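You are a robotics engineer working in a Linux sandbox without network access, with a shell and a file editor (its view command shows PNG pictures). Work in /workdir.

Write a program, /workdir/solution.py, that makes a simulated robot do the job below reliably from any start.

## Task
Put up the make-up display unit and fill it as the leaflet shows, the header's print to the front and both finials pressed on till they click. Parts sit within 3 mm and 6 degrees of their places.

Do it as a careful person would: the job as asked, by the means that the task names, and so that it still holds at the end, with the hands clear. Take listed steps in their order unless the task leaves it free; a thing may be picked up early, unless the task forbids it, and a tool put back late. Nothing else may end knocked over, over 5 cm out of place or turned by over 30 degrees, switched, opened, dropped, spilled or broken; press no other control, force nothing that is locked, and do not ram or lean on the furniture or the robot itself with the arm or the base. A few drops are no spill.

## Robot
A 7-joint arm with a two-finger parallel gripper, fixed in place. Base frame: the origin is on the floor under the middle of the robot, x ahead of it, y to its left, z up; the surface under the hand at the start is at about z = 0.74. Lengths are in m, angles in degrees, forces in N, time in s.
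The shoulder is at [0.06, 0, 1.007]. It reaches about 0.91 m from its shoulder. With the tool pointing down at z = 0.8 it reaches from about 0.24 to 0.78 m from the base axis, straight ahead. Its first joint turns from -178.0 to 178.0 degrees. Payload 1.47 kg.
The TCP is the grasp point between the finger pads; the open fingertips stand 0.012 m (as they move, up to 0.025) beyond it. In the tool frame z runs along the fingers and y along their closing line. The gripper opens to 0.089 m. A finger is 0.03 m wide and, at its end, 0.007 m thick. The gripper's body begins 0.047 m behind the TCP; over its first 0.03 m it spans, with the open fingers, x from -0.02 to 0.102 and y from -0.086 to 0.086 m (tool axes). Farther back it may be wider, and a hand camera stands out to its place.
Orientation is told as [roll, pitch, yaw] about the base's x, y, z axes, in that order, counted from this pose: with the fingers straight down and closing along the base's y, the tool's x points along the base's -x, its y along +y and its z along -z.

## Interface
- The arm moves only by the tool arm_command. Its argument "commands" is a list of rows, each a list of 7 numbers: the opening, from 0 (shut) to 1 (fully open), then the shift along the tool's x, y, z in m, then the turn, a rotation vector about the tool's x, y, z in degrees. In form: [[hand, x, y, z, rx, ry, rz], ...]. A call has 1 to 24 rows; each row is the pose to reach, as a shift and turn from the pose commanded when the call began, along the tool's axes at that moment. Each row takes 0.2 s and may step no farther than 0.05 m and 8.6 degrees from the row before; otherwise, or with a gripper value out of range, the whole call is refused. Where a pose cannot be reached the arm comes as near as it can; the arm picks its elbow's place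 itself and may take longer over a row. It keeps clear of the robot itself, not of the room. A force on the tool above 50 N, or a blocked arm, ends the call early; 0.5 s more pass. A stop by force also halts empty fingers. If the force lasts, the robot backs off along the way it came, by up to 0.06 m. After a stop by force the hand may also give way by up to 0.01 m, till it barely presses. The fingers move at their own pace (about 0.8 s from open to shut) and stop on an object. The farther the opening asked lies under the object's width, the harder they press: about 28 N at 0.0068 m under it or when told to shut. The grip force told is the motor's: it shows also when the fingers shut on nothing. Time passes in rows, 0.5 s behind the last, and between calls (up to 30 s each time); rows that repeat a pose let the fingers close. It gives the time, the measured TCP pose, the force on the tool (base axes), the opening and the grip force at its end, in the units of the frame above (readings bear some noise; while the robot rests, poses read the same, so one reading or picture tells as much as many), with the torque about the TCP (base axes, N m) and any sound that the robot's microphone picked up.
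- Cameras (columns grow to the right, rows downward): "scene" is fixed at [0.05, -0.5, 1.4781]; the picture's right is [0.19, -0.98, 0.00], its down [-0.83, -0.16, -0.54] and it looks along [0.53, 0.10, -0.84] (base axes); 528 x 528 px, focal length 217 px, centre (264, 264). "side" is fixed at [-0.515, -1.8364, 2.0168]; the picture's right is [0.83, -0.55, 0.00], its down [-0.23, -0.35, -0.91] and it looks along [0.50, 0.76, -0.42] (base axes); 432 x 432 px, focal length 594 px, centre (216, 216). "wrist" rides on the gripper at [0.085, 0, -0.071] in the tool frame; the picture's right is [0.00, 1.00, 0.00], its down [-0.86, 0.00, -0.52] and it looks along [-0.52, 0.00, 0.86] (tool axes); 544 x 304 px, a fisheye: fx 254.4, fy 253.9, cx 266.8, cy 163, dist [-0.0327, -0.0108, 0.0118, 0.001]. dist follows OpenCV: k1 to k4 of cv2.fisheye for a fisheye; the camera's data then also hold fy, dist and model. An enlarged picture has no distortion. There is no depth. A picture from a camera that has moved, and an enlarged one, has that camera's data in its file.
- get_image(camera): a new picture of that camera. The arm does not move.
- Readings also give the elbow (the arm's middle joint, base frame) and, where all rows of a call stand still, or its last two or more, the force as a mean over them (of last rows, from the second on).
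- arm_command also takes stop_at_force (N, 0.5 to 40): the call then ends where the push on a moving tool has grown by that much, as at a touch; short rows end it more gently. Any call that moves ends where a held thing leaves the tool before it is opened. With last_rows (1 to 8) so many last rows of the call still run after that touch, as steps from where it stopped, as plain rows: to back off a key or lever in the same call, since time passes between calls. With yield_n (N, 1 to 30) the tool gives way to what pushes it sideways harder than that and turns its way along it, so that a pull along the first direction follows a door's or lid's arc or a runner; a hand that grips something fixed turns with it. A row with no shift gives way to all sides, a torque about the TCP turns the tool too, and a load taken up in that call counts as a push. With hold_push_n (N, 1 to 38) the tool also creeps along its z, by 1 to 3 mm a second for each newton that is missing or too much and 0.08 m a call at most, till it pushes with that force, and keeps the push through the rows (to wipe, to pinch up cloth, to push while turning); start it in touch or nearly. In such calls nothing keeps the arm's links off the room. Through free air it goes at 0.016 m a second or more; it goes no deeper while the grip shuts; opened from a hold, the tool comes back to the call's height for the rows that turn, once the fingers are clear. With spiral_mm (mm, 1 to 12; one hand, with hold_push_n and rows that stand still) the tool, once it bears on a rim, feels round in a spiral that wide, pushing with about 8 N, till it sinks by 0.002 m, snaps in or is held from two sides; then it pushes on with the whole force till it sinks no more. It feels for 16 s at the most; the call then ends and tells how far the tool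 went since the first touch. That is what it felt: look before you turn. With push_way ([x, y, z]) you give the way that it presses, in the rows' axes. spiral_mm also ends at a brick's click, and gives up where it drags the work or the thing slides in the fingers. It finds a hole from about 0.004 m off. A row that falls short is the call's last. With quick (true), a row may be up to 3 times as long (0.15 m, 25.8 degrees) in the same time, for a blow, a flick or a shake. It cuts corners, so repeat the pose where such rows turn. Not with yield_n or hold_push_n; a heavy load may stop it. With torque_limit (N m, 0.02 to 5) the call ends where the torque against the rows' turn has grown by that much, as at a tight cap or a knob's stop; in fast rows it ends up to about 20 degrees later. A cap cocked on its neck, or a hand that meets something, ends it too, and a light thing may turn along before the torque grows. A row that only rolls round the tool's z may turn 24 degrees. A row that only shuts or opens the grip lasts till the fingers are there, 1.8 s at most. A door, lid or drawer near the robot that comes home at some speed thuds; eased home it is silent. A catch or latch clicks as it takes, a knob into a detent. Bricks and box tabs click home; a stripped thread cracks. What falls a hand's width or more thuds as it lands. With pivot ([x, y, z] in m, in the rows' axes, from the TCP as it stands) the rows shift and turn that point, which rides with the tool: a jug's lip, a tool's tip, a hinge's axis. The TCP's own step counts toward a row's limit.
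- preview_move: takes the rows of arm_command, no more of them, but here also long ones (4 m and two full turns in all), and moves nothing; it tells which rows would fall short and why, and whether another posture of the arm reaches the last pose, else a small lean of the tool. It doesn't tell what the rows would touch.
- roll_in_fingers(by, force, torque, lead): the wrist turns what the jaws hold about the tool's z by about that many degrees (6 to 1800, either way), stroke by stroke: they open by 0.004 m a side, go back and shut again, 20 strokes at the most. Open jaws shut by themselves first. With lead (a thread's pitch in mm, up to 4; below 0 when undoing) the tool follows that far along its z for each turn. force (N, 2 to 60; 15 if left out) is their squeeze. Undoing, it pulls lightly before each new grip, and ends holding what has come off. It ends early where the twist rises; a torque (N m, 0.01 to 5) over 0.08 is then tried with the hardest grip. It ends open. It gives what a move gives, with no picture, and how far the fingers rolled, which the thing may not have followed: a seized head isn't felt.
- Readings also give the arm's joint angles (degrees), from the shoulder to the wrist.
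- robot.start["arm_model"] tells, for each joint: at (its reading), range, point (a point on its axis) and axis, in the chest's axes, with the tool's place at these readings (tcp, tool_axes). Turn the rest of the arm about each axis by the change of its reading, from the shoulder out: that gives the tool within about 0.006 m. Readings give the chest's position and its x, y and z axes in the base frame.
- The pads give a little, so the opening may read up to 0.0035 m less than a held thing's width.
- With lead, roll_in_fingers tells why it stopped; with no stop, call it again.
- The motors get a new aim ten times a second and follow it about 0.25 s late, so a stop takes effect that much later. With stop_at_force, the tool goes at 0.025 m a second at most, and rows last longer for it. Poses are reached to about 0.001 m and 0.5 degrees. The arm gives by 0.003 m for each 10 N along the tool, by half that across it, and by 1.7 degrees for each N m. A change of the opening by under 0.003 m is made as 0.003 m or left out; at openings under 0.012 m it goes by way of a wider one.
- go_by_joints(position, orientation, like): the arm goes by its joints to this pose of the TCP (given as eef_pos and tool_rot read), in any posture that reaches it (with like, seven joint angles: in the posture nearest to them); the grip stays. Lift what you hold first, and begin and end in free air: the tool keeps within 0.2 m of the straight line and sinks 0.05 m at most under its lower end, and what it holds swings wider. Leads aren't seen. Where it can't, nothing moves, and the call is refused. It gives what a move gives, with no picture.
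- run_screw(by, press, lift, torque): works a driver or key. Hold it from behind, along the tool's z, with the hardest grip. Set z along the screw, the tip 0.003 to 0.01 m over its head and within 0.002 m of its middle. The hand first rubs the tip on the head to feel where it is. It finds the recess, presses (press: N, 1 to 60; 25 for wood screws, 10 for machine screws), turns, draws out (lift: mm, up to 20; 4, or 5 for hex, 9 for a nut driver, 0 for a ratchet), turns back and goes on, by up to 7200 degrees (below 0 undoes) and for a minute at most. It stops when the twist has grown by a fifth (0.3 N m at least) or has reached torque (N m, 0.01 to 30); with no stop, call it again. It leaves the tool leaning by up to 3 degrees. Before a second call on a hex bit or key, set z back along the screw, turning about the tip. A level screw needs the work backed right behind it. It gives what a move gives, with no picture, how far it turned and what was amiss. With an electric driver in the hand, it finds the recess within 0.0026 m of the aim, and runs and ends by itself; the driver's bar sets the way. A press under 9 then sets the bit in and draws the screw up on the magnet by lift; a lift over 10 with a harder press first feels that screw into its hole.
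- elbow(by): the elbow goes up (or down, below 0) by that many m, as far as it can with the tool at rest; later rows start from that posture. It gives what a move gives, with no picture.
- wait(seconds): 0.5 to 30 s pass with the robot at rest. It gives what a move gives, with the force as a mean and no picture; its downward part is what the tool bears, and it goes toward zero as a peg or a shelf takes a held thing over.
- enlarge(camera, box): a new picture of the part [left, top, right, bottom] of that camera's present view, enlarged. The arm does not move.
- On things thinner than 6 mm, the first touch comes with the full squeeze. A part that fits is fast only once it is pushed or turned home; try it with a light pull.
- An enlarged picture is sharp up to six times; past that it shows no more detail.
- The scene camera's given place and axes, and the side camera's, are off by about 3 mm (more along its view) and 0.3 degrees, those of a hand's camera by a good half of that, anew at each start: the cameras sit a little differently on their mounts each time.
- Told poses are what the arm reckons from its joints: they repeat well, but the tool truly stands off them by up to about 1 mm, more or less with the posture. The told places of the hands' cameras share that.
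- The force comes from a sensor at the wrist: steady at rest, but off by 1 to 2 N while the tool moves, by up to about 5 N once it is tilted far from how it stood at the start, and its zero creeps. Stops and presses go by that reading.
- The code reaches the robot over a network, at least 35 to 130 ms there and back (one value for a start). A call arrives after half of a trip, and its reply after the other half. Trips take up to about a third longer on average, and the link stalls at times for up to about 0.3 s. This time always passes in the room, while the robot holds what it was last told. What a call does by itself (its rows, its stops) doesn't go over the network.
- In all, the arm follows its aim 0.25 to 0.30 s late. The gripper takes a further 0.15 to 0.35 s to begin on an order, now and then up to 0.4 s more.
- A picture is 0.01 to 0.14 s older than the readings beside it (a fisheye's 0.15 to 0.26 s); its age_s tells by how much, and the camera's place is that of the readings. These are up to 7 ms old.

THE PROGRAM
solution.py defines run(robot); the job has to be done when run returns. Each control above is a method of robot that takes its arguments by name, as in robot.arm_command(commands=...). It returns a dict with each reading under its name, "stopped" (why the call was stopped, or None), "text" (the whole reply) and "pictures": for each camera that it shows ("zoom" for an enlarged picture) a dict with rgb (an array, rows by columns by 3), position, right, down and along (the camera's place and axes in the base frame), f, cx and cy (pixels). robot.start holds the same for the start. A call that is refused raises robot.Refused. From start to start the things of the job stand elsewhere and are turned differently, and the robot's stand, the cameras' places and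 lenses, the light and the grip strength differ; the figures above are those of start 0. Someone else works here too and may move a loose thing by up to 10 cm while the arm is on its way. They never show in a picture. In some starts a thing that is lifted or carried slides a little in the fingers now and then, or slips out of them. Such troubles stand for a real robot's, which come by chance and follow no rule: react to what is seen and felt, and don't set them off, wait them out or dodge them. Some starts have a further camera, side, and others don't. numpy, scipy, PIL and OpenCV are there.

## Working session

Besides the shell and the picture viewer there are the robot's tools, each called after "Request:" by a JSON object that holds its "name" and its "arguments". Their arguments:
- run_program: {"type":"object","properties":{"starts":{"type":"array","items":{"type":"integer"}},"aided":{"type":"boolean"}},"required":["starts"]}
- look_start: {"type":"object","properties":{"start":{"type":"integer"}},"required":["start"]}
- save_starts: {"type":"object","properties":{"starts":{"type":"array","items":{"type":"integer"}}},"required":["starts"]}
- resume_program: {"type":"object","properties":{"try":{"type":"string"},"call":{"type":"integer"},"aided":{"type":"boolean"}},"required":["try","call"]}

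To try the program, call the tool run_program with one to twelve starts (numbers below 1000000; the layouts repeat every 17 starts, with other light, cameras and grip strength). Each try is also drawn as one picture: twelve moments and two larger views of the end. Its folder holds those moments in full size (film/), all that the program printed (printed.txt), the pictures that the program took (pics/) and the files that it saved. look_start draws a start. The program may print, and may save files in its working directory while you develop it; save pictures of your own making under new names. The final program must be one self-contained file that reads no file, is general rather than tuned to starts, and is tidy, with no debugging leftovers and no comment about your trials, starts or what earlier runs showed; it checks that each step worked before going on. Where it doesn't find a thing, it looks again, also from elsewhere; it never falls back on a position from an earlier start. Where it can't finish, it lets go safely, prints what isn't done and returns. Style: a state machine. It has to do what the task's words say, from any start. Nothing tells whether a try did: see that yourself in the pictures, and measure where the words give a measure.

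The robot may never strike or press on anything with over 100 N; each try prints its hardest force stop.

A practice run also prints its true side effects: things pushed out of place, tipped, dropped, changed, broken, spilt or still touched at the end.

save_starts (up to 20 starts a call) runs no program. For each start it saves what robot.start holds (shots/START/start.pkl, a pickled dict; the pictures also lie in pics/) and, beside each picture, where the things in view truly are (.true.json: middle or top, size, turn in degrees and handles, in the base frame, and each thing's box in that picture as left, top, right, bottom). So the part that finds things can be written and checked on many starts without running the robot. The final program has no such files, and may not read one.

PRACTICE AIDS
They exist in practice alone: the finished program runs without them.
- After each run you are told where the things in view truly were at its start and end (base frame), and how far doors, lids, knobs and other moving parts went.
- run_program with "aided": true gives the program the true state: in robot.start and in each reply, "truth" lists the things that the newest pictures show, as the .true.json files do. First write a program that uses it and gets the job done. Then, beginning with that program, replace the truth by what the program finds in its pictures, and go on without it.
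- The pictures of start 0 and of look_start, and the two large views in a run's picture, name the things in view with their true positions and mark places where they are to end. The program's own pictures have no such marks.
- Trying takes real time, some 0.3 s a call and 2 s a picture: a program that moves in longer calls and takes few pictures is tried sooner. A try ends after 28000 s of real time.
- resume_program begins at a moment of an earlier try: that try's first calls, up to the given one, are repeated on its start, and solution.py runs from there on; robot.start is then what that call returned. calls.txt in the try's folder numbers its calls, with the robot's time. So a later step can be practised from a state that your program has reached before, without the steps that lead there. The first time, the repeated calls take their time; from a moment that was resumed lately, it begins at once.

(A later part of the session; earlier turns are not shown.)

Request:
{"name": "run_program", "arguments": {"starts": [17,27,29,31,32,36,40], "aided": true}}

```text
start 17: the program ran to its end; ended at 1321 s after 1020 calls; force stops 0; side effects: none; picture: runs/023_start17/film.png
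truly, at the start (base frame, m): tester unit base middle [0.548, -0.119, 0.763], turned -90.0 degrees; lipstick rail middle [0.617, 0.318, 0.764], turned 66.0 degrees; beige tester lipstick middle [0.444, 0.26, 0.785], turned 124.0 degrees; pink tester lipstick middle [0.585, 0.185, 0.785], turned 177.0 degrees; orange tester lipstick middle [0.518, 0.307, 0.785], turned -139.0 degrees; red tester lipstick middle [0.539, 0.21, 0.785], turned -128.0 degrees; purple tester lipstick middle [0.462, 0.144, 0.785], turned 50.0 degrees; brown tester lipstick middle [0.592, 0.112, 0.785], turned 152.0 degrees; pink shadow pot middle [0.425, -0.375, 0.757], turned 96.0 degrees; gold shadow pot middle [0.483, -0.292, 0.76], turned 172.0 degrees; teal shadow pot middle [0.396, -0.493, 0.752], turned -161.0 degrees; purple shadow pot middle [0.487, -0.38, 0.76], turned -89.0 degrees; light foundation bottle middle [0.613, -0.452, 0.792], turned 150.0 degrees; dark foundation bottle middle [0.54, -0.398, 0.792], turned 50.0 degrees; grooved post middle [0.576, -0.313, 0.818], turned -89.0 degrees; grooved post middle [0.579, -0.513, 0.818], turned -89.0 degrees
truly, at the end (base frame, m): tester unit base middle [0.548, -0.119, 0.763], turned -90.0 degrees; lipstick rail middle [0.596, 0.265, 0.771], turned 41.0 degrees; beige tester lipstick middle [0.442, 0.261, 0.785], turned 128.0 degrees; pink tester lipstick middle [0.65, 0.105, 0.749], turned -178.0 degrees; orange tester lipstick middle [0.523, 0.289, 0.785], turned -150.0 degrees; red tester lipstick middle [0.493, 0.249, 0.757], turned -114.0 degrees; purple tester lipstick middle [0.462, 0.144, 0.785], turned 50.0 degrees; brown tester lipstick middle [0.592, 0.112, 0.785], turned 152.0 degrees; pink shadow pot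 middle [0.484, -0.028, 0.766], turned 98.0 degrees; gold shadow pot middle [0.484, -0.089, 0.766], turned -161.0 degrees; teal shadow pot middle [0.483, -0.149, 0.766], turned -145.0 degrees; purple shadow pot middle [0.483, -0.209, 0.766], turned -118.0 degrees; light foundation bottle middle [0.544, -0.01, 0.797], turned -95.0 degrees; dark foundation bottle middle [0.543, -0.229, 0.797], turned 54.0 degrees; grooved post middle [0.615, -0.225, 0.823], turned -91.0 degrees; grooved post middle [0.617, -0.015, 0.823], turned -90.0 degrees
carry: (practice drop) rail
carry: (practice drop) orange lipstick
carry: (practice drop) light bottle
carry: (practice drop) purple pot
Not in place: rail, beige lipstick, pink lipstick, orange lipstick, red lipstick, purple lipstick, brown lipstick

start 27: the program ran to its end; ended at 1678 s after 1471 calls; force stops 0; side effects: none; picture: runs/023_start27/film.png
truly, at the start (base frame, m): tester unit base middle [0.578, -0.018, 0.763], turned -91.0 degrees; lipstick rail middle [0.476, 0.39, 0.764], turned 70.0 degrees; beige tester lipstick middle [0.477, 0.198, 0.785], turned -158.0 degrees; pink tester lipstick middle [0.647, 0.226, 0.785], turned 10.0 degrees; orange tester lipstick middle [0.562, 0.302, 0.785], turned 144.0 degrees; red tester lipstick middle [0.616, 0.368, 0.785], turned 119.0 degrees; purple tester lipstick middle [0.637, 0.161, 0.785], turned 51.0 degrees; brown tester lipstick middle [0.578, 0.443, 0.777], turned 115.0 degrees; pink shadow pot middle [0.571, -0.371, 0.76], turned 87.0 degrees; gold shadow pot middle [0.533, -0.198, 0.76], turned -12.0 degrees; teal shadow pot middle [0.5, -0.405, 0.76], turned -113.0 degrees; purple shadow pot middle [0.442, -0.329, 0.752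], turned 106.0 degrees; light foundation bottle middle [0.664, -0.342, 0.792], turned 60.0 degrees; dark foundation bottle middle [0.607, -0.285, 0.792], turned -12.0 degrees; grooved post middle [0.636, -0.218, 0.818], turned -94.0 degrees; grooved post middle [0.624, -0.418, 0.818], turned -94.0 degrees
truly, at the end (base frame, m): tester unit base middle [0.578, -0.018, 0.763], turned -91.0 degrees; lipstick rail middle [0.555, 0.207, 0.765], turned -16.0 degrees; beige tester lipstick middle [0.397, 0.162, 0.749], turned 79.0 degrees; pink tester lipstick middle [0.49, 0.496, 0.777], turned 50.0 degrees; orange tester lipstick middle [0.549, 0.311, 0.785], turned 120.0 degrees; red tester lipstick middle [0.616, 0.368, 0.785], turned 119.0 degrees; purple tester lipstick middle [0.578, -0.04, 0.762], turned 160.0 degrees; brown tester lipstick middle [0.578, 0.443, 0.777], turned 115.0 degrees; pink shadow pot middle [0.516, 0.073, 0.766], turned 96.0 degrees; gold shadow pot middle [0.515, 0.013, 0.766], turned 105.0 degrees; teal shadow pot middle [0.513, -0.046, 0.766], turned -21.0 degrees; purple shadow pot middle [0.525, -0.27, 0.761], turned 106.0 degrees; light foundation bottle middle [0.576, 0.092, 0.797], turned 128.0 degrees; dark foundation bottle middle [0.571, -0.128, 0.797], turned -54.0 degrees; grooved post middle [0.648, 0.085, 0.823], turned -91.0 degrees; grooved post middle [0.644, -0.124, 0.823], turned -91.0 degrees
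carry: (practice drop) rail
carry: (practice drop) right finial
carry: (practice drop) purple lipstick
approach: the purple lipstick isn't where it was
approach: the purple lipstick isn't where it was
carry: (practice drop) dark bottle
carry: the arm didn't get where it should (stopped in row 4: the held thing left the tool; the commanded pose is now the measured one)
carry: (practice drop) gold pot
carry: (practice drop) teal pot
grasp: the fingers didn't close on the purple pot
Not in place: rail, beige lipstick, pink lipstick, orange lipstick, red lipstick, purple lipstick, brown lipstick, purple pot, right finial

start 29: the program ran to its end; ended at 1089 s after 843 calls; force stops 0; side effects: tester pot0 on the floor; picture: runs/023_start29/film.png
truly, at the start (base frame, m): tester unit base middle [0.482, -0.12, 0.763], turned -90.0 degrees; lipstick rail middle [0.359, 0.286, 0.764], turned 125.0 degrees; beige tester lipstick middle [0.391, 0.125, 0.785], turned 139.0 degrees; pink tester lipstick middle [0.549, 0.201, 0.785], turned -117.0 degrees; orange tester lipstick middle [0.551, 0.158, 0.785], turned -82.0 degrees; red tester lipstick middle [0.45, 0.212, 0.785], turned 124.0 degrees; purple tester lipstick middle [0.566, 0.288, 0.785], turned 138.0 degrees; brown tester lipstick middle [0.413, 0.172, 0.785], turned -63.0 degrees; pink shadow pot middle [0.38, -0.432, 0.76], turned -25.0 degrees; gold shadow pot middle [0.426, -0.309, 0.76], turned -93.0 degrees; teal shadow pot middle [0.477, -0.448, 0.76], turned -153.0 degrees; purple shadow pot middle [0.44, -0.518, 0.76], turned -106.0 degrees; light foundation bottle middle [0.315, -0.325, 0.754], turned 87.0 degrees; dark foundation bottle middle [0.527, -0.393, 0.792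], turned -33.0 degrees; grooved post middle [0.515, -0.315, 0.818], turned -93.0 degrees; grooved post middle [0.505, -0.515, 0.818], turned -93.0 degrees
truly, at the end (base frame, m): tester unit base middle [0.482, -0.12, 0.763], turned -90.0 degrees; lipstick rail middle [0.478, -0.121, 0.769], turned -90.0 degrees; beige tester lipstick middle [0.479, -0.051, 0.798], turned -90.0 degrees; pink tester lipstick middle [0.479, -0.079, 0.798], turned 180.0 degrees; orange tester lipstick middle [0.479, -0.107, 0.798], turned 180.0 degrees; red tester lipstick middle [0.478, -0.135, 0.798], turned -1.0 degrees; purple tester lipstick middle [0.478, -0.163, 0.798], turned 0.0 degrees; brown tester lipstick middle [0.478, -0.191, 0.798], turned 179.0 degrees; pink shadow pot middle [-0.051, -4.036, 0.019], turned -90.0 degrees; gold shadow pot middle [0.419, -0.091, 0.766], turned -64.0 degrees; teal shadow pot middle [0.419, -0.151, 0.766], turned 160.0 degrees; purple shadow pot middle [0.419, -0.21, 0.766], turned 128.0 degrees; light foundation bottle middle [0.478, -0.01, 0.797], turned -7.0 degrees; dark foundation bottle middle [0.479, -0.23, 0.797], turned -78.0 degrees; grooved post middle [0.55, -0.015, 0.823], turned -90.0 degrees; grooved post middle [0.55, -0.225, 0.823], turned 90.0 degrees
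carry: (practice drop) rail
carry: (practice drop) brown lipstick
carry: (practice drop) beige lipstick
carry: (practice drop) light bottle
carry: (practice drop) pink pot
carry: (practice drop) right post
put_back: the right post slipped out of the fingers
carry: (practice drop) left finial
Not in place: pink pot, right finial

start 31: the program ran to its end; ended at 1131 s after 844 calls; force stops 0; side effects: none; picture: runs/023_start31/film.png
truly, at the start (base frame, m): tester unit base middle [0.532, -0.12, 0.763], turned -90.0 degrees; lipstick rail middle [0.562, 0.312, 0.764], turned -48.0 degrees; beige tester lipstick middle [0.696, 0.057, 0.749], turned 21.0 degrees; pink tester lipstick middle [0.533, 0.163, 0.785], turned 115.0 degrees; orange tester lipstick middle [0.569, 0.117, 0.785], turned 134.0 degrees; red tester lipstick middle [0.658, 0.121, 0.785], turned -128.0 degrees; purple tester lipstick middle [0.476, 0.134, 0.785], turned -50.0 degrees; brown tester lipstick middle [0.661, 0.196, 0.785], turned 34.0 degrees; pink shadow pot middle [0.403, -0.324, 0.757], turned -22.0 degrees; gold shadow pot middle [0.463, -0.529, 0.76], turned 90.0 degrees; teal shadow pot middle [0.391, -0.506, 0.752], turned 109.0 degrees; purple shadow pot middle [0.498, -0.362, 0.76], turned 175.0 degrees; light foundation bottle middle [0.465, -0.435, 0.792], turned 28.0 degrees; dark foundation bottle middle [0.401, -0.381, 0.784], turned -136.0 degrees; grooved post middle [0.557, -0.31, 0.818], turned -90.0 degrees; grooved post middle [0.557, -0.51, 0.818], turned -90.0 degrees
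truly, at the end (base frame, m): tester unit base middle [0.532, -0.12, 0.763], turned -90.0 degrees; lipstick rail middle [0.529, -0.121, 0.769], turned -90.0 degrees; beige tester lipstick middle [0.529, -0.051, 0.798], turned 1.0 degrees; pink tester lipstick middle [0.529, -0.078, 0.798], turned -180.0 degrees; orange tester lipstick middle [0.528, -0.107, 0.798], turned 0.0 degrees; red tester lipstick middle [0.529, -0.135, 0.798], turned 90.0 degrees; purple tester lipstick middle [0.529, -0.163, 0.798], turned -180.0 degrees; brown tester lipstick middle [0.529, -0.191, 0.798], turned -90.0 degrees; pink shadow pot middle [0.468, -0.03, 0.766], turned -34.0 degrees; gold shadow pot middle [0.468, -0.091, 0.766], turned 144.0 degrees; teal shadow pot middle [0.469, -0.149, 0.765], turned -8.0 degrees; purple shadow pot middle [0.468, -0.211, 0.766], turned 42.0 degrees; light foundation bottle middle [0.528, -0.01, 0.797], turned -9.0 degrees; dark foundation bottle middle [0.528, -0.23, 0.797], turned -80.0 degrees; grooved post middle [0.6, -0.225, 0.823], turned -90.0 degrees; grooved post middle [0.6, -0.015, 0.823], turned -90.0 degrees
carry: (practice drop) pink lipstick
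carry: (practice drop) beige lipstick
carry: (practice drop) light bottle
carry: (practice drop) dark bottle
carry: (practice drop) teal pot
carry: (practice drop) purple pot
carry: (practice drop) left post
The display unit is up and filled.

start 32: the program ran to its end; ended at 1438 s after 1123 calls; force stops 0; side effects: tester bottle1 broken; picture: runs/023_start32/film.png
truly, at the start (base frame, m): tester unit base middle [0.482, -0.02, 0.763], turned -90.0 degrees; lipstick rail middle [0.355, 0.318, 0.762], turned 66.0 degrees; beige tester lipstick middle [0.466, 0.265, 0.785], turned 155.0 degrees; pink tester lipstick middle [0.594, 0.194, 0.785], turned -82.0 degrees; orange tester lipstick middle [0.586, 0.279, 0.785], turned -166.0 degrees; red tester lipstick middle [0.52, 0.165, 0.785], turned 48.0 degrees; purple tester lipstick middle [0.534, 0.208, 0.785], turned -82.0 degrees; brown tester lipstick middle [0.526, 0.325, 0.785], turned 125.0 degrees; pink shadow pot middle [0.357, -0.373, 0.758], turned -170.0 degrees; gold shadow pot middle [0.437, -0.196, 0.76], turned 158.0 degrees; teal shadow pot middle [0.339, -0.226, 0.752], turned 29.0 degrees; purple shadow pot middle [0.527, -0.293, 0.76], turned 87.0 degrees; light foundation bottle middle [0.442, -0.316, 0.792], turned 38.0 degrees; dark foundation bottle middle [0.319, -0.311, 0.754], turned -91.0 degrees; grooved post middle [0.507, -0.21, 0.818], turned -90.0 degrees; grooved post middle [0.507, -0.41, 0.818], turned -90.0 degrees
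truly, at the end (base frame, m): tester unit base middle [0.482, -0.02, 0.763], turned -90.0 degrees; lipstick rail middle [0.478, -0.02, 0.769], turned -90.0 degrees; beige tester lipstick middle [0.478, 0.05, 0.798], turned 90.0 degrees; pink tester lipstick middle [0.478, 0.021, 0.798], turned 180.0 degrees; orange tester lipstick middle [0.478, -0.007, 0.798], turned 0.0 degrees; red tester lipstick middle [0.478, -0.035, 0.798], turned 0.0 degrees; purple tester lipstick middle [0.478, -0.063, 0.798], turned 90.0 degrees; brown tester lipstick middle [0.477, -0.091, 0.798], turned 90.0 degrees; pink shadow pot middle [0.418, 0.069, 0.766], turned 8.0 degrees; gold shadow pot middle [0.419, 0.01, 0.766], turned -162.0 degrees; teal shadow pot middle [0.418, -0.05, 0.766], turned 54.0 degrees; purple shadow pot middle [0.417, -0.11, 0.765], turned -47.0 degrees; light foundation bottle middle [0.478, 0.09, 0.797], turned 133.0 degrees; dark foundation bottle middle [8.737, 0.114, -59.98], turned 110.0 degrees; grooved post middle [0.55, 0.085, 0.823], turned -90.0 degrees; grooved post middle [0.55, -0.125, 0.823], turned 90.0 degrees
carry: (practice drop) orange lipstick
carry: (practice drop) purple lipstick
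carry: (practice drop) brown lipstick
carry: (practice drop) light bottle
carry: (practice drop) dark bottle
approach: the dark bottle isn't where it was
approach: the dark bottle isn't where it was
approach: the dark bottle isn't where it was
carry: (practice drop) teal pot
carry: (practice drop) purple pot
carry: the arm didn't get where it should (stopped in row 9: the held thing left the tool; the commanded pose is now the measured one)
approach: the header isn't where it was
approach: the header isn't where it was
carry: (practice drop) right finial
Not in place: dark bottle, purple pot, right finial

start 36: the program ran to its end; ended at 1056 s after 773 calls; force stops 0; side effects: none; picture: runs/023_start36/film.png
truly, at the start (base frame, m): tester unit base middle [0.532, -0.12, 0.763], turned -90.0 degrees; lipstick rail middle [0.407, 0.247, 0.763], turned -127.0 degrees; beige tester lipstick middle [0.695, 0.143, 0.749], turned -66.0 degrees; pink tester lipstick middle [0.532, 0.221, 0.785], turned -18.0 degrees; orange tester lipstick middle [0.649, 0.319, 0.785], turned -164.0 degrees; red tester lipstick middle [0.52, 0.303, 0.785], turned -177.0 degrees; purple tester lipstick middle [0.574, 0.287, 0.785], turned 45.0 degrees; brown tester lipstick middle [0.503, 0.269, 0.785], turned -25.0 degrees; pink shadow pot middle [0.387, -0.333, 0.752], turned -24.0 degrees; gold shadow pot middle [0.456, -0.309, 0.76], turned 111.0 degrees; teal shadow pot middle [0.49, -0.52, 0.76], turned -87.0 degrees; purple shadow pot middle [0.483, -0.385, 0.76], turned -87.0 degrees; light foundation bottle middle [0.58, -0.391, 0.792], turned 77.0 degrees; dark foundation bottle middle [0.473, -0.445, 0.792], turned -59.0 degrees; grooved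 post middle [0.569, -0.314, 0.818], turned -87.0 degrees; grooved post middle [0.579, -0.514, 0.818], turned -87.0 degrees
truly, at the end (base frame, m): tester unit base middle [0.532, -0.12, 0.763], turned -90.0 degrees; lipstick rail middle [0.528, -0.12, 0.769], turned 90.0 degrees; beige tester lipstick middle [0.528, -0.051, 0.798], turned 0.0 degrees; pink tester lipstick middle [0.528, -0.079, 0.798], turned -1.0 degrees; orange tester lipstick middle [0.528, -0.107, 0.798], turned 90.0 degrees; red tester lipstick middle [0.528, -0.135, 0.798], turned -180.0 degrees; purple tester lipstick middle [0.528, -0.163, 0.798], turned 0.0 degrees; brown tester lipstick middle [0.527, -0.19, 0.798], turned 180.0 degrees; pink shadow pot middle [0.468, -0.03, 0.766], turned -16.0 degrees; gold shadow pot middle [0.468, -0.09, 0.766], turned 132.0 degrees; teal shadow pot middle [0.469, -0.151, 0.766], turned 174.0 degrees; purple shadow pot middle [0.468, -0.21, 0.766], turned 161.0 degrees; light foundation bottle middle [0.528, -0.011, 0.797], turned 44.0 degrees; dark foundation bottle middle [0.528, -0.23, 0.797], turned -83.0 degrees; grooved post middle [0.6, -0.225, 0.823], turned -89.0 degrees; grooved post middle [0.6, -0.016, 0.823], turned -90.0 degrees
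carry: (practice drop) orange lipstick
carry: (practice drop) red lipstick
carry: the arm didn't get where it should (stopped in row 6: the held thing left the tool; the commanded pose is now the measured one)
carry: (practice drop) pink pot
carry: (practice drop) left post
carry: (practice drop) left finial
Not in place: right finial

start 40: the program ran to its end; ended at 1023 s after 769 calls; force stops 0; side effects: none; picture: runs/023_start40/film.png
truly, at the start (base frame, m): tester unit base middle [0.602, -0.102, 0.763], turned -2.0 degrees; lipstick rail middle [0.492, 0.154, 0.764], turned -8.0 degrees; beige tester lipstick middle [0.57, 0.313, 0.785], turned 162.0 degrees; pink tester lipstick middle [0.693, 0.13, 0.785], turned -121.0 degrees; orange tester lipstick middle [0.71, 0.248, 0.777], turned 149.0 degrees; red tester lipstick middle [0.61, 0.276, 0.785], turned 90.0 degrees; purple tester lipstick middle [0.705, 0.035, 0.749], turned 97.0 degrees; brown tester lipstick middle [0.562, 0.262, 0.785], turned 54.0 degrees; pink shadow pot middle [0.533, -0.457, 0.76], turned -84.0 degrees; gold shadow pot middle [0.5, -0.306, 0.76], turned 95.0 degrees; teal shadow pot middle [0.478, -0.503, 0.758], turned -176.0 degrees; purple shadow pot middle [0.47, -0.436, 0.758], turned 88.0 degrees; light foundation bottle middle [0.64, -0.377, 0.792], turned -117.0 degrees; dark foundation bottle middle [0.574, -0.515, 0.792], turned 77.0 degrees; grooved post middle [0.608, -0.314, 0.818], turned -84.0 degrees; grooved post middle [0.629, -0.513, 0.818], turned -84.0 degrees
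truly, at the end (base frame, m): tester unit base middle [0.602, -0.102, 0.763], turned -2.0 degrees; lipstick rail middle [0.602, -0.106, 0.769], turned -1.0 degrees; beige tester lipstick middle [0.533, -0.104, 0.798], turned 89.0 degrees; pink tester lipstick middle [0.561, -0.105, 0.798], turned -1.0 degrees; orange tester lipstick middle [0.589, -0.105, 0.798], turned 88.0 degrees; red tester lipstick middle [0.617, -0.106, 0.798], turned 88.0 degrees; purple tester lipstick middle [0.644, -0.107, 0.798], turned 88.0 degrees; brown tester lipstick middle [0.672, -0.108, 0.798], turned -1.0 degrees; pink shadow pot middle [0.509, -0.163, 0.766], turned 110.0 degrees; gold shadow pot middle [0.571, -0.165, 0.766], turned 85.0 degrees; teal shadow pot middle [0.63, -0.166, 0.766], turned 144.0 degrees; purple shadow pot middle [0.69, -0.168, 0.766], turned 20.0 degrees; light foundation bottle middle [0.492, -0.102, 0.797], turned 56.0 degrees; dark foundation bottle middle [0.712, -0.109, 0.797], turned 30.0 degrees; grooved post middle [0.499, -0.031, 0.823], turned -2.0 degrees; grooved post middle [0.668, -0.403, 0.757], turned 3.0 degrees
carry: (practice drop) rail
carry: (practice drop) pink lipstick
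carry: the arm didn't get where it should (stopped in row 7: the held thing left the tool; the commanded pose is now the measured one)
carry: (practice drop) light bottle
carry: (practice drop) dark bottle
carry: (practice drop) pink pot
carry: (practice drop) teal pot
carry: the arm didn't get where it should (stopped in row 8: the held thing left the tool; the commanded pose is now the measured one)
Not in place: right post, header, left finial, right finial
```

```bash
cd /workdir; ls; wc -l src/*.py; ls runs | tail -30; cat build.sh; cat dev/inject.py
```

```text
__pycache__
build.sh
crop.py
dev
lg.sh
pics
runs
shots
solution.py
src
start0
sv
tr.sh
truth_all.txt
v
   101 src/10_geometry.py
   164 src/20_shapes.py
   134 src/25_parts.py
   261 src/30_view.py
   366 src/40_find.py
   291 src/45_scene.py
   194 src/50_reach.py
   206 src/55_plan.py
   143 src/60_arm.py
   471 src/70_job.py
  2331 total
020_start4
020_start7
020_start8
020_start9
021_start11
021_start12
021_start13
021_start14
021_start15
021_start16
021_start17
021_start18
021_start19
021_start21
021_start22
021_start23
022_start11
022_start12
022_start14
022_start15
022_start19
022_start21
022_start23
023_start17
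023_start27
023_start29
023_start31
023_start32
023_start36
023_start40
#!/bin/sh
# usage: build.sh [extra dev files]
cd /workdir; cat src/*.py > solution.py; for f in "$@"; do printf '\n\n' >> solution.py; cat "$f" >> solution.py; done; python3 -m py_compile solution.py
# practice only: lets go of some things on the way
import random as _random
_rng=_random.Random(); _dropped=set(); _DROP=dict(lipstick=.4,pot=.4,bottle=.4,finial=.5,post=.3,rail=.3,header=.0)
_travel=Job.travel
def travel(self,goal,opening=None):
    arm=self.arm
    if arm.grip is None or self.move.thing.name in _dropped: return _travel(self,goal,opening)
    _dropped.add(self.move.thing.name)
    if _rng.random()>_DROP[self.move.thing.kind]: return _travel(self,goal,opening)
    go=arm.go
    def dropgo(*stops,rest=0,step=ROW_STEP):
        if not rest: return go(*stops,rest=rest,step=step)
        f=_rng.random(); k=max(1,int(f*len(stops))); go(*stops[:k]); arm.opening=min(arm.width+0.012,0.088)
        note(f'@@ DROP {self.move.thing.name} at {f:.2f} {_desc(self.held.pose)}'); arm.rows([arm.tool]*3); arm.open_to(0); raise Trouble('(practice drop) '+self.move.thing.name)
    arm.go=dropgo
    try: _travel(self,goal,opening)
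    finally: del arm.go
Job.travel=travel
MOST_TROUBLES=40
```

```bash
cd /workdir; cat src/70_job.py
```

```text
# -------------------------------------------------------------------- the job

# Where the camera stands for the survey and what it looks at.
SURVEY = [((0.47, -0.42), (0.51, -0.42)), ((0.42, -0.20), (0.45, -0.20)), ((0.55, -0.05), (0.55, -0.05)),
          ((0.47, 0.00), (0.30, 0.00)), ((0.43, 0.17), (0.45, 0.17)), ((0.47, 0.42), (0.51, 0.40)),
          ((0.66, 0.44), (0.66, 0.36)), ((0.78, 0.14), (0.66, 0.17)), ((0.78, -0.14), (0.62, -0.14)),
          ((0.71, -0.38), (0.61, -0.37))]
SURVEY_HEIGHT, OVER_ALL = 1.15, 1.035
OVER_LOOSE = TABLE_Z + 0.105  # the empty hand passes over loose things wherever they may have been put
CALIBRATION = [(1.02, -110), (0.93, -110), (0.93, -40), (0.93, 40), (0.93, 110), (1.02, 110)]  # height, twist
SHUT = 0.3 * MM  # what the opening reads at the most with nothing between the fingers
HOVER = 0.005  # of a part's foot over the mouth of its seat
LIGHT_TOUCH, TOUCH, PRESS_FORCE = 3.0, 6.0, 42.0
HOME = 3.5 * MM  # how far over its seat's floor a part may seem to stop
HOPS = (0, 1, -1, 0.5, -0.5, 2, -2, 0, 1.5, -1.5)  # where a corner of the header tries for its groove (mm)
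HEAP_DOUBTS = (0, 0.012, 0.025, 0.04)  # how far the hand may go into the cloth's outline if it has to
MOST_SETBACKS, MOST_LOOKS, MOST_ALARMS, MOST_TROUBLES = 7, 3, 2, 25


class State(Enum):
    START = auto()
    SURVEY = auto()
    CHOOSE = auto()
    APPROACH = auto()
    GRASP = auto()
    CARRY = auto()
    ALIGN = auto()
    THREAD = auto()
    INSERT = auto()
    SET_DOWN = auto()
    RELEASE = auto()
    PRESS = auto()
    RECOVER = auto()
    PUT_BACK = auto()
    FINISH = auto()
    DONE = auto()


class Job:
    """Each state has the method of its name, which does its work and gives the next state."""

    def __init__(self, robot):
        self.arm, self.scene = Arm(robot), Scene()
        self.move = None  # what is being done
        self.surveyed = False  # nothing was touched since the last survey
        self.clicked = set()  # the seats whose finials are fast
        self.setbacks, self.alarms = Counter(), Counter()  # by the things' names
        self.troubles = 0

    def run(self):
        state = State.START
        while state is not State.DONE:
            try:
                state = getattr(self, state.name.lower())()
            except (Trouble, self.arm.robot.Refused) as trouble:
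                print(f"{state.name.lower()}: {trouble}")
                self.troubles += 1
                if self.move:
                    self.setbacks[self.move.thing.name] += 1
                state = State.DONE if state is State.FINISH else State.RECOVER

    # ---- states

    def start(self):
        tool = self.arm.tool
        self.arm.rows(shifted(tool, np.outer(np.arange(1, 9) / 8, Z) * max(CLEAR_HEIGHT - tool[2, 3], 0)))
        return State.SURVEY

    def survey(self):
        scene, views = self.scene, []
        for attempt in range(MOST_LOOKS):
            views = views[-2 * len(SURVEY):] + self.look_around(attempt)
            if "base" not in scene.things:
                self.calibrate(views)
            scene.recognise(views)
            if all(self.setbacks[thing.name] >= MOST_SETBACKS for thing in scene.missing()):
                break
        for thing in scene.missing():
            self.setbacks[thing.name] = MOST_SETBACKS
        self.surveyed = True
        return State.CHOOSE if "base" in scene.things else State.FINISH

    def choose(self):
        scene = self.scene
        for seat in self.unclicked():
            self.move = plan_pressing(scene, seat)
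            if self.move and self.setbacks[self.move.thing.name] < MOST_SETBACKS:
                self.surveyed = False
                return State.PRESS
        self.move = None
        empty = [seat for seat in SEATS if not scene.occupant(seat)]
        if any(seat.kind == "header" for seat in empty):  # the finials would shut its grooves
            empty = [seat for seat in empty if seat.kind != "finial"]
        placed = [scene.occupant(seat) for seat in SEATS]
        loose = [t for t in scene.besides()
                 if t.kind in PURCHASES and t not in placed and self.setbacks[t.name] < MOST_SETBACKS]
        for step in sorted({seat.step for seat in empty}):
            pairs = [(thing, seat) for seat in empty if seat.step == step and scene.carriers(seat)
                     for thing in loose if (thing.kind, thing.paint) == (seat.kind, seat.paint)]
            self.move = self.plan(pairs, loose)
            if self.move:
                self.surveyed = False
                return State.APPROACH
            if pairs and not self.surveyed:
                return State.SURVEY
        return State.FINISH if self.surveyed else State.SURVEY

    def approach(self):
        arm, move = self.arm, self.move
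        if arm.drift > WOUND_UP:
            self.fly_anew(self.survey_poses(0)[2])
        self.travel(approach(move.pick, LOOK_HEIGHT), opening_for(move.hold))
        self.watch(0.4)
        for _ in range(MOST_LOOKS):
            old = self.scene.things[move.thing.name]
            thing = self.locate(old, arm.close_view(old.corners, 25), loose=True)
            if abs(thing.tilt - old.tilt) > 4 or apart(old.pose, thing.pose)[1] > 15:
                self.setbacks[thing.name] += 1
                return State.CHOOSE
            self.move = move = move._replace(thing=thing, pick=thing.pose @ inverse(old.pose) @ move.pick)
            height = arm.tool[2, 3] - move.pick[2, 3]
            if height < 2 * LOOK_HEIGHT and apart(old.pose, thing.pose)[0] < 3 * MM:
                break
            self.check_room(move.pick)
            arm.go(approach(move.pick, height), approach(move.pick, LOOK_HEIGHT), step=0.03, rest=2)
        return State.GRASP

    def grasp(self):
        arm, (thing, hold, pick, *_) = self.arm, self.move
        top = thing.corners[:, 2].max() - pick[2, 3] + fingertip(arm.opening)
        above = approach(pick, min(top + 0.012, arm.tool[2, 3] - pick[2, 3]))
        arm.go(approach(pick, arm.tool[2, 3] - pick[2, 3]), above, step=0.02)
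        if arm.feel([above, pick], TOUCH, 0.005):
            raise Trouble(f"the hand met something on its way down to the {thing.name}")
        off = inverse(pick) @ arm.tool
        arm.open_to(0)
        if not self.has(hold):
            arm.open_to(opening_for(hold))
            raise Trouble(f"the fingers didn't close on the {thing.name}")
        arm.grip = hold.grip @ pose(place_of(off) * [1, 0, 1]) @ turn(turn_of(off) * Y)
        del self.scene.things[thing.name]
        return State.CARRY

    def carry(self):
        arm, seat = self.arm, self.move.seat
        arm.go(shifted(arm.tool, 0.025 * Z), step=0.008)
        self.check_hold()
        self.travel(shifted(self.goal(), ((seat.depth if seat else 0) + HOVER) * Z))
        self.watch(0.2)
        return State.ALIGN if seat else State.SET_DOWN

    def align(self):
        arm, seat = self.arm, self.move.seat
        for look in range(2 * MOST_LOOKS):
            if not self.look_at_seat() and look == 1:
                arm.go(shifted(arm.tool, LOOK_HEIGHT * Z), step=0.012, rest=2)
                self.look_at_seat()
            hover = shifted(self.goal(), (seat.depth + HOVER) * Z)
            distance, angle = apart(self.held.pose, arm.within_reach(hover) @ inverse(arm.grip))
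            if distance < 1.5 * MM and angle < 0.7:
                return State.THREAD if seat.kind == "header" else State.INSERT
            self.check_room(self.goal())
            arm.go(shifted(hover, max(arm.tool[2, 3] - hover[2, 3], HOVER) * Z), step=0.012)
            if arm.feel([hover], TOUCH, 0.005, rest=2):
                arm.go(shifted(arm.tool, 0.02 * Z), step=0.012, rest=2)
        raise Trouble(f"the {self.move.thing.name} didn't come to rest over its seat")

    def thread(self):
        """Leads the header's corners into the grooves one after the other.

        The posts rock in their sockets and would follow a corner that rubs on
        them, so a corner that doesn't go in is lifted before it tries again.
        """
        arm, half = self.arm, self.move.thing.shape.halves[0, 0]
        mouth = shifted(self.seat_pose(), self.move.seat.depth * Z)
        side = np.sign(mouth[:3, 0] @ (SHOULDER - posture(arm.tool).wrist))

        def tool_at(outward, first, second):
            """From how far the first corner is pushed outward, and each corner's (across, up), in mm."""
            corner, other = np.array([side * half, 0, 0]), np.array([-side * half, 0, 0])
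            shift, reach = np.array([side * outward, *first]) * MM, np.array([side * outward, *second]) * MM
            tilt = swing(other - corner, other + reach - corner - shift)
            return mouth @ shifted(turned_about(np.eye(4), corner, tilt), shift) @ arm.grip

        def lower(high, low):
            for hop in HOPS:
                arm.go(high(hop), step=0.004)
                if not arm.feel([low(hop)], LIGHT_TOUCH, 0.0012):
                    return hop
                arm.go(high(hop), step=0.004)
            raise Trouble("the header doesn't find the grooves")

        found = lower(lambda hop: tool_at(-2.5, (hop, 4), (0, 17)), lambda hop: tool_at(-2.5, (hop, -8), (0, 5)))
        lower(lambda hop: tool_at(1.5, (found, -8), (hop, 5)), lambda hop: tool_at(1.5, (found, -8), (hop, -8)))
        return State.INSERT

    def insert(self):
        arm, seat, goal = self.arm, self.move.seat, self.goal()
        height, clicks = arm.tool[2, 3] - goal[2, 3], arm.clicks
        arm.feel([shifted(goal, (height - MM) * Z), shifted(goal, -HOME * Z)], TOUCH, 0.002)
        if arm.tool[2, 3] - goal[2, 3] > HOME:
            arm.worm_down(12)
        if arm.clicks > clicks:
            self.clicked.add(seat.name)
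        if arm.tool[2, 3] - goal[2, 3] < HOME:
            return State.RELEASE
        self.setbacks[self.move.thing.name] += 1
        arm.go(shifted(arm.tool, (goal[2, 3] + seat.depth + 2 * HOVER - arm.tool[2, 3]) * Z), step=0.008, rest=2)
        if self.setbacks[self.move.thing.name] % 3 == 0:
            raise Trouble(f"the {self.move.thing.name} doesn't go into its seat")
        return State.ALIGN

    def set_down(self):
        arm = self.arm
        self.look_at_held(arm.close_view(self.held.corners))
        goal = self.goal()
        self.check_room(goal)
        arm.go(shifted(goal, (arm.tool[2, 3] - goal[2, 3]) * Z), step=0.02)
        touched = (arm.feel([shifted(goal, 8 * MM * Z)], TOUCH, 0.005)
                   or arm.feel([shifted(goal, -4 * MM * Z)], LIGHT_TOUCH, 0.0015))
        if not touched or arm.tool[2, 3] - goal[2, 3] > 4 * MM:
            raise Trouble(f"the {self.move.thing.name} didn't meet the ground where it should")
        return State.RELEASE

    def release(self):
        arm, move = self.arm, self.move
        self.check_hold()
        self.scene.put(self.held)
        arm.grip = None
        arm.open_to(opening_for(move.hold))
        thing = self.scene.things[move.thing.name]
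        rise = thing.corners[:, 2].max() - arm.tool[2, 3] + fingertip(arm.opening) + 0.015
        arm.go(shifted(arm.tool, max(rise, 0.03) * Z), step=0.012, rest=2)
        self.locate(thing, arm.close_view(thing.corners, 25), [self.seat_pose()] if move.seat else [], loose=True)
        if not (move.seat and self.scene.occupant(move.seat)):
            self.setbacks[thing.name] += 1
        return State.CHOOSE

    def press(self):
        """Presses a finial on with the tips of the shut fingers."""
        arm, (thing, hold, _, tool, seat, _) = self.arm, self.move
        self.travel(shifted(tool, 0.02 * Z), 0.035)
        for post in self.scene.carriers(seat):
            self.locate(post, arm.close_view(post.corners))
        tool = self.seat_pose() @ hold.grip
        arm.open_to(0)
        arm.go(shifted(tool, 0.02 * Z), shifted(tool, 2 * HOME * Z), step=0.008)
        if arm.press(PRESS_FORCE):
            self.clicked.add(seat.name)
        else:
            self.setbacks[thing.name] += 2
        arm.go(shifted(tool, 0.03 * Z), step=0.008)
        return State.CHOOSE

    def recover(self):
        if self.arm.grip is not None:
            self.arm.open_to(0)
            if self.arm.width > SHUT:
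                return State.PUT_BACK
        self.arm.grip = self.move = None
        return State.SURVEY if self.troubles < MOST_TROUBLES else State.FINISH

    def put_back(self):
        """Returns the held thing to where it was taken; if that fails, it is lowered where it is."""
        arm, move = self.arm, self.move
        try:
            self.travel(shifted(move.pick, 0.03 * Z))
            self.look_at_held(arm.close_view(self.held.corners))
            back = move.pick @ inverse(move.hold.grip) @ arm.grip
            arm.go(shifted(back, (arm.tool[2, 3] - back[2, 3]) * Z), shifted(back, 0.03 * Z), step=0.02)
        except (Trouble, arm.robot.Refused) as trouble:
            print(f"put_back: {trouble}")
        if arm.width > SHUT:
            arm.feel([shifted(arm.tool, (TABLE_Z - self.held.corners[:, 2].min() - HOME) * Z)], LIGHT_TOUCH, 0.002)
            self.scene.put(self.held)
        arm.grip = None
        arm.open_to(max(arm.width, move.hold.width) + SLACK_OPENING)
        return State.RECOVER

    def finish(self):
        undone = [seat.name for seat in SEATS if "base" not in self.scene.things or not self.scene.occupant(seat)]
        undone += [f"{seat.name} (no click)" for seat in self.unclicked()] if "base" in self.scene.things else []
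        print("Not in place: " + ", ".join(undone) if undone else "The display unit is up and filled.")
        self.fly(self.survey_poses(0)[2])
        return State.DONE

    # ---- planning

    def plan(self, pairs, loose):
        """The next move for one of these things and seats: into the seat, else a step on the way to it."""
        things = [thing for thing in dict(pairs) if thing.kind != "header"]
        for scene in map(self.scene.with_heap_lower, HEAP_DOUBTS):
            moves = []
            for thing, seat in pairs:
                moves += filter(None, [plan_seating(scene, thing, seat)])
                if moves and moves[-1].mark > ROOMY:
                    break
            if all(move.mark < FAIR - 2 * self.setbacks[move.thing.name] for move in moves):
                moves += filter(None, (plan_standing(scene, thing) for thing in things))
            moves = moves or [move for thing in things if thing.tilt > 10 and (move := plan_laying(scene, thing))]
            if moves:
                return max(moves, key=lambda move: move.mark + 3 * (move.seat is not None))
        return next(filter(None, (plan_clearing(self.scene, thing, loose) for thing in dict(pairs))), None)

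    def unclicked(self):
        return [seat for seat in SEATS
                if seat.kind == "finial" and self.scene.occupant(seat) and seat.name not in self.clicked]

    def seat_pose(self):
        move = self.move
        frame = self.scene.seat_pose(move.seat)
        if frame is None:
            raise Trouble(f"what carries the {move.seat.name} isn't in place")
        return turned_like(move.thing.shape, frame, move.place @ inverse(move.hold.grip))

    def goal(self):
        """The tool's pose when the held thing is where it is going. A slight tilt is left as it is."""
        move = self.move
        frame = self.seat_pose() if move.seat else move.place @ inverse(move.hold.grip)
        tilt = swing(frame[:3, 2], self.held.pose[:3, 2])
        if np.linalg.norm(tilt) < 0.6 and apart(frame, self.held.pose)[0] < 0.12:
            frame = pose(place_of(frame), (turn(tilt) @ frame)[:3, :3])
        return frame @ self.arm.grip

    def check_room(self, tool):
        relief = Relief(self.scene.with_heap_lower(HEAP_DOUBTS[-1]), self.move.thing.name)
        if relief.lack(tool[None], hand_around(self.move.hold), [(0, 0)]).max() > 0:
            raise Trouble(f"there is no room for the hand at the {self.move.thing.name}")

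    # ---- moving

    @property
    def held(self):
        return self.move.thing.at(self.arm.tool @ inverse(self.arm.grip))

    def has(self, hold):
        return max(hold.width - 4.5 * MM, SHUT) < self.arm.width < hold.width + 3 * MM

    def check_hold(self):
        if not self.has(self.move.hold):
            raise Trouble(f"the {self.move.thing.name} slipped out of the fingers")

    def travel(self, goal, opening=None):
        """Takes the hand, and what it holds, over everything to a pose straight above the goal."""
        arm = self.arm
        points = hand_points(round(arm.width, 3), round(arm.width if opening is None else opening, 3))
        if arm.grip is not None:
            points = np.vstack([points, apply(inverse(arm.grip), surface(self.move.thing.shape))])
        path = Relief(self.scene).route(arm.tool, goal, points[::2], OVER_LOOSE if arm.grip is None else TABLE_Z)
        if path is None:
            raise Trouble("the arm has no free way there")
        if apart(arm.tool, path[0])[0] > 0.005:
            arm.go(path[0], step=0.03)
        arm.keep_elbow_up()
        arm.opening = arm.opening if opening is None else opening
        arm.go(*path[1:], rest=2)

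    def fly(self, goal):
        """Takes the empty hand to a pose high over the table."""
        arm = self.arm
        if arm.tool[2, 3] > OVER_ALL and arm.width > 0.08 and arm.jump(goal):
            return
        try:
            self.travel(goal, FULL_OPENING)
        except Trouble:
            if not self.fly_anew(goal):
                raise

    def fly_anew(self, goal):
        """The same from any posture, which is put right on the way; tells whether it could."""
        self.arm.withdraw()
        self.arm.open_to(FULL_OPENING)
        return self.arm.tool[2, 3] > OVER_ALL and self.arm.jump(goal)

    # ---- looking

    @staticmethod
    def survey_poses(attempt):
        """Later attempts look from a little to the side."""
        aside = 0.05 * (0, 1, -1)[attempt]
        poses = [looking([x - abs(aside) * (x > 0.6), y + aside, SURVEY_HEIGHT], [*target, TABLE_Z + 0.02],
                         0.3 * bearing(np.array([x, y]))) for (x, y), target in SURVEY]
        return [p for p in poses if reachable(p)]

    def look_around(self, attempt):
        poses, views = self.survey_poses(attempt), []
        first = int(apart(self.arm.tool, np.array(poses))[0].argmin())
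        for tool in poses[first:] + poses[:first]:
            self.fly(tool)
            views += [self.arm.wide_view(), self.arm.close_view()]
        return views

    def calibrate(self, views):
        """Finds the base and, from pictures of it, the camera's true place on the hand."""
        arm, base = self.arm, self.scene.find_base(views)
        if base:
            close = []
            for height, twist in CALIBRATION:
                place = np.r_[base.middle[:2], height]
                self.travel(shifted(leaning(np.zeros(3), bearing(place - SHOULDER) + 180 + twist), place))
                close.append(arm.close_view(base.corners))
            base, arm.mount = calibrate(base, close, arm.mount)
            self.scene.put(base)
            for view in views:
                view.mount_at(arm.mount)

    def watch(self, radius):
        """Checks that the things in sight around the hand still are where they were."""
        view = self.arm.wide_view()
        colours = [Colours(view, self.scene.grey)]
        for thing in self.scene.besides():
            if (thing.kind in ("leaflet", "header") or self.alarms[thing.name] >= MOST_ALARMS
                    or np.linalg.norm(thing.middle - place_of(view.tool)) > radius):
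                continue
            others = self.hiding(thing)
            share, seen = paint_seen(thing, colours, others)
            if seen > 0.15 and share < 0.12:
                result = fit(thing, [view], others, 0.002, (1, 1, 1, 1, 1, 1))
                if result.amount > 15 and result.share < GOOD_FIT:
                    self.alarms[thing.name] += 1
                    raise Trouble(f"the {thing.name} isn't where it was")

    def hiding(self, thing):
        """All that may stand between the camera and a thing."""
        return [t for t in self.scene.besides() + ([] if self.arm.grip is None else [self.held]) if t.name != thing.name]

    def locate(self, thing, view, alternatives=(), loose=False):
        """Brings a thing's pose up to date from a close picture, unless that shows too little of it."""
        others, results = self.hiding(thing), []
        for frame, reach in product([thing.pose, *alternatives], (0.002, 0.005)):
            flat = thing.at(frame).tilt < 1.5
            results.append(fit(thing.at(levelled(frame) if flat else frame), [view], others, reach,
                               (3, 3, 0.5, 0.2, 0.2, 3) if flat else (3, 3, 1, 2, 2, 3)))
        result = first_or_better(results)
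        if results[0].amount < IN_SIGHT:
            return thing
        if loose and thing.kind != "header" and not convincing(result, CLEAR_FIT):
            result = reconsider(result, [Colours(view, self.scene.grey)], others, self.scene)
            result = result._replace(thing=self.scene.settled(result.thing, [view]))
        if not convincing(result, SURE_FIT if loose else GOOD_FIT):
            raise Trouble(f"the {thing.name} isn't where it was")
        self.scene.put(result.thing)
        return result.thing

    def look_at_held(self, view):
        """Brings the grip up to date; tells whether the picture allowed that."""
        self.check_hold()
        thing = self.move.thing.at(view.tool @ inverse(self.arm.grip))
        result = fit_held(thing, view, self.hiding(thing))
        if result:
            self.arm.grip = inverse(result.thing.pose) @ view.tool
        return result is not None

    def look_at_seat(self):
        """Sees the held part and what carries its seat in the same picture.

        The header hides the posts.
        """
        seat, held = self.move.seat, self.held
        mouth = held.at(shifted(self.goal() @ inverse(self.arm.grip), seat.depth * Z))
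        view = self.arm.close_view(np.vstack([held.corners, mouth.corners]), 20)
        seen = self.look_at_held(view)
        for carrier in self.scene.carriers(seat) if seat.kind != "header" else ():
            self.locate(carrier, view)
        return seen


def run(robot):
    Job(robot).run()
```

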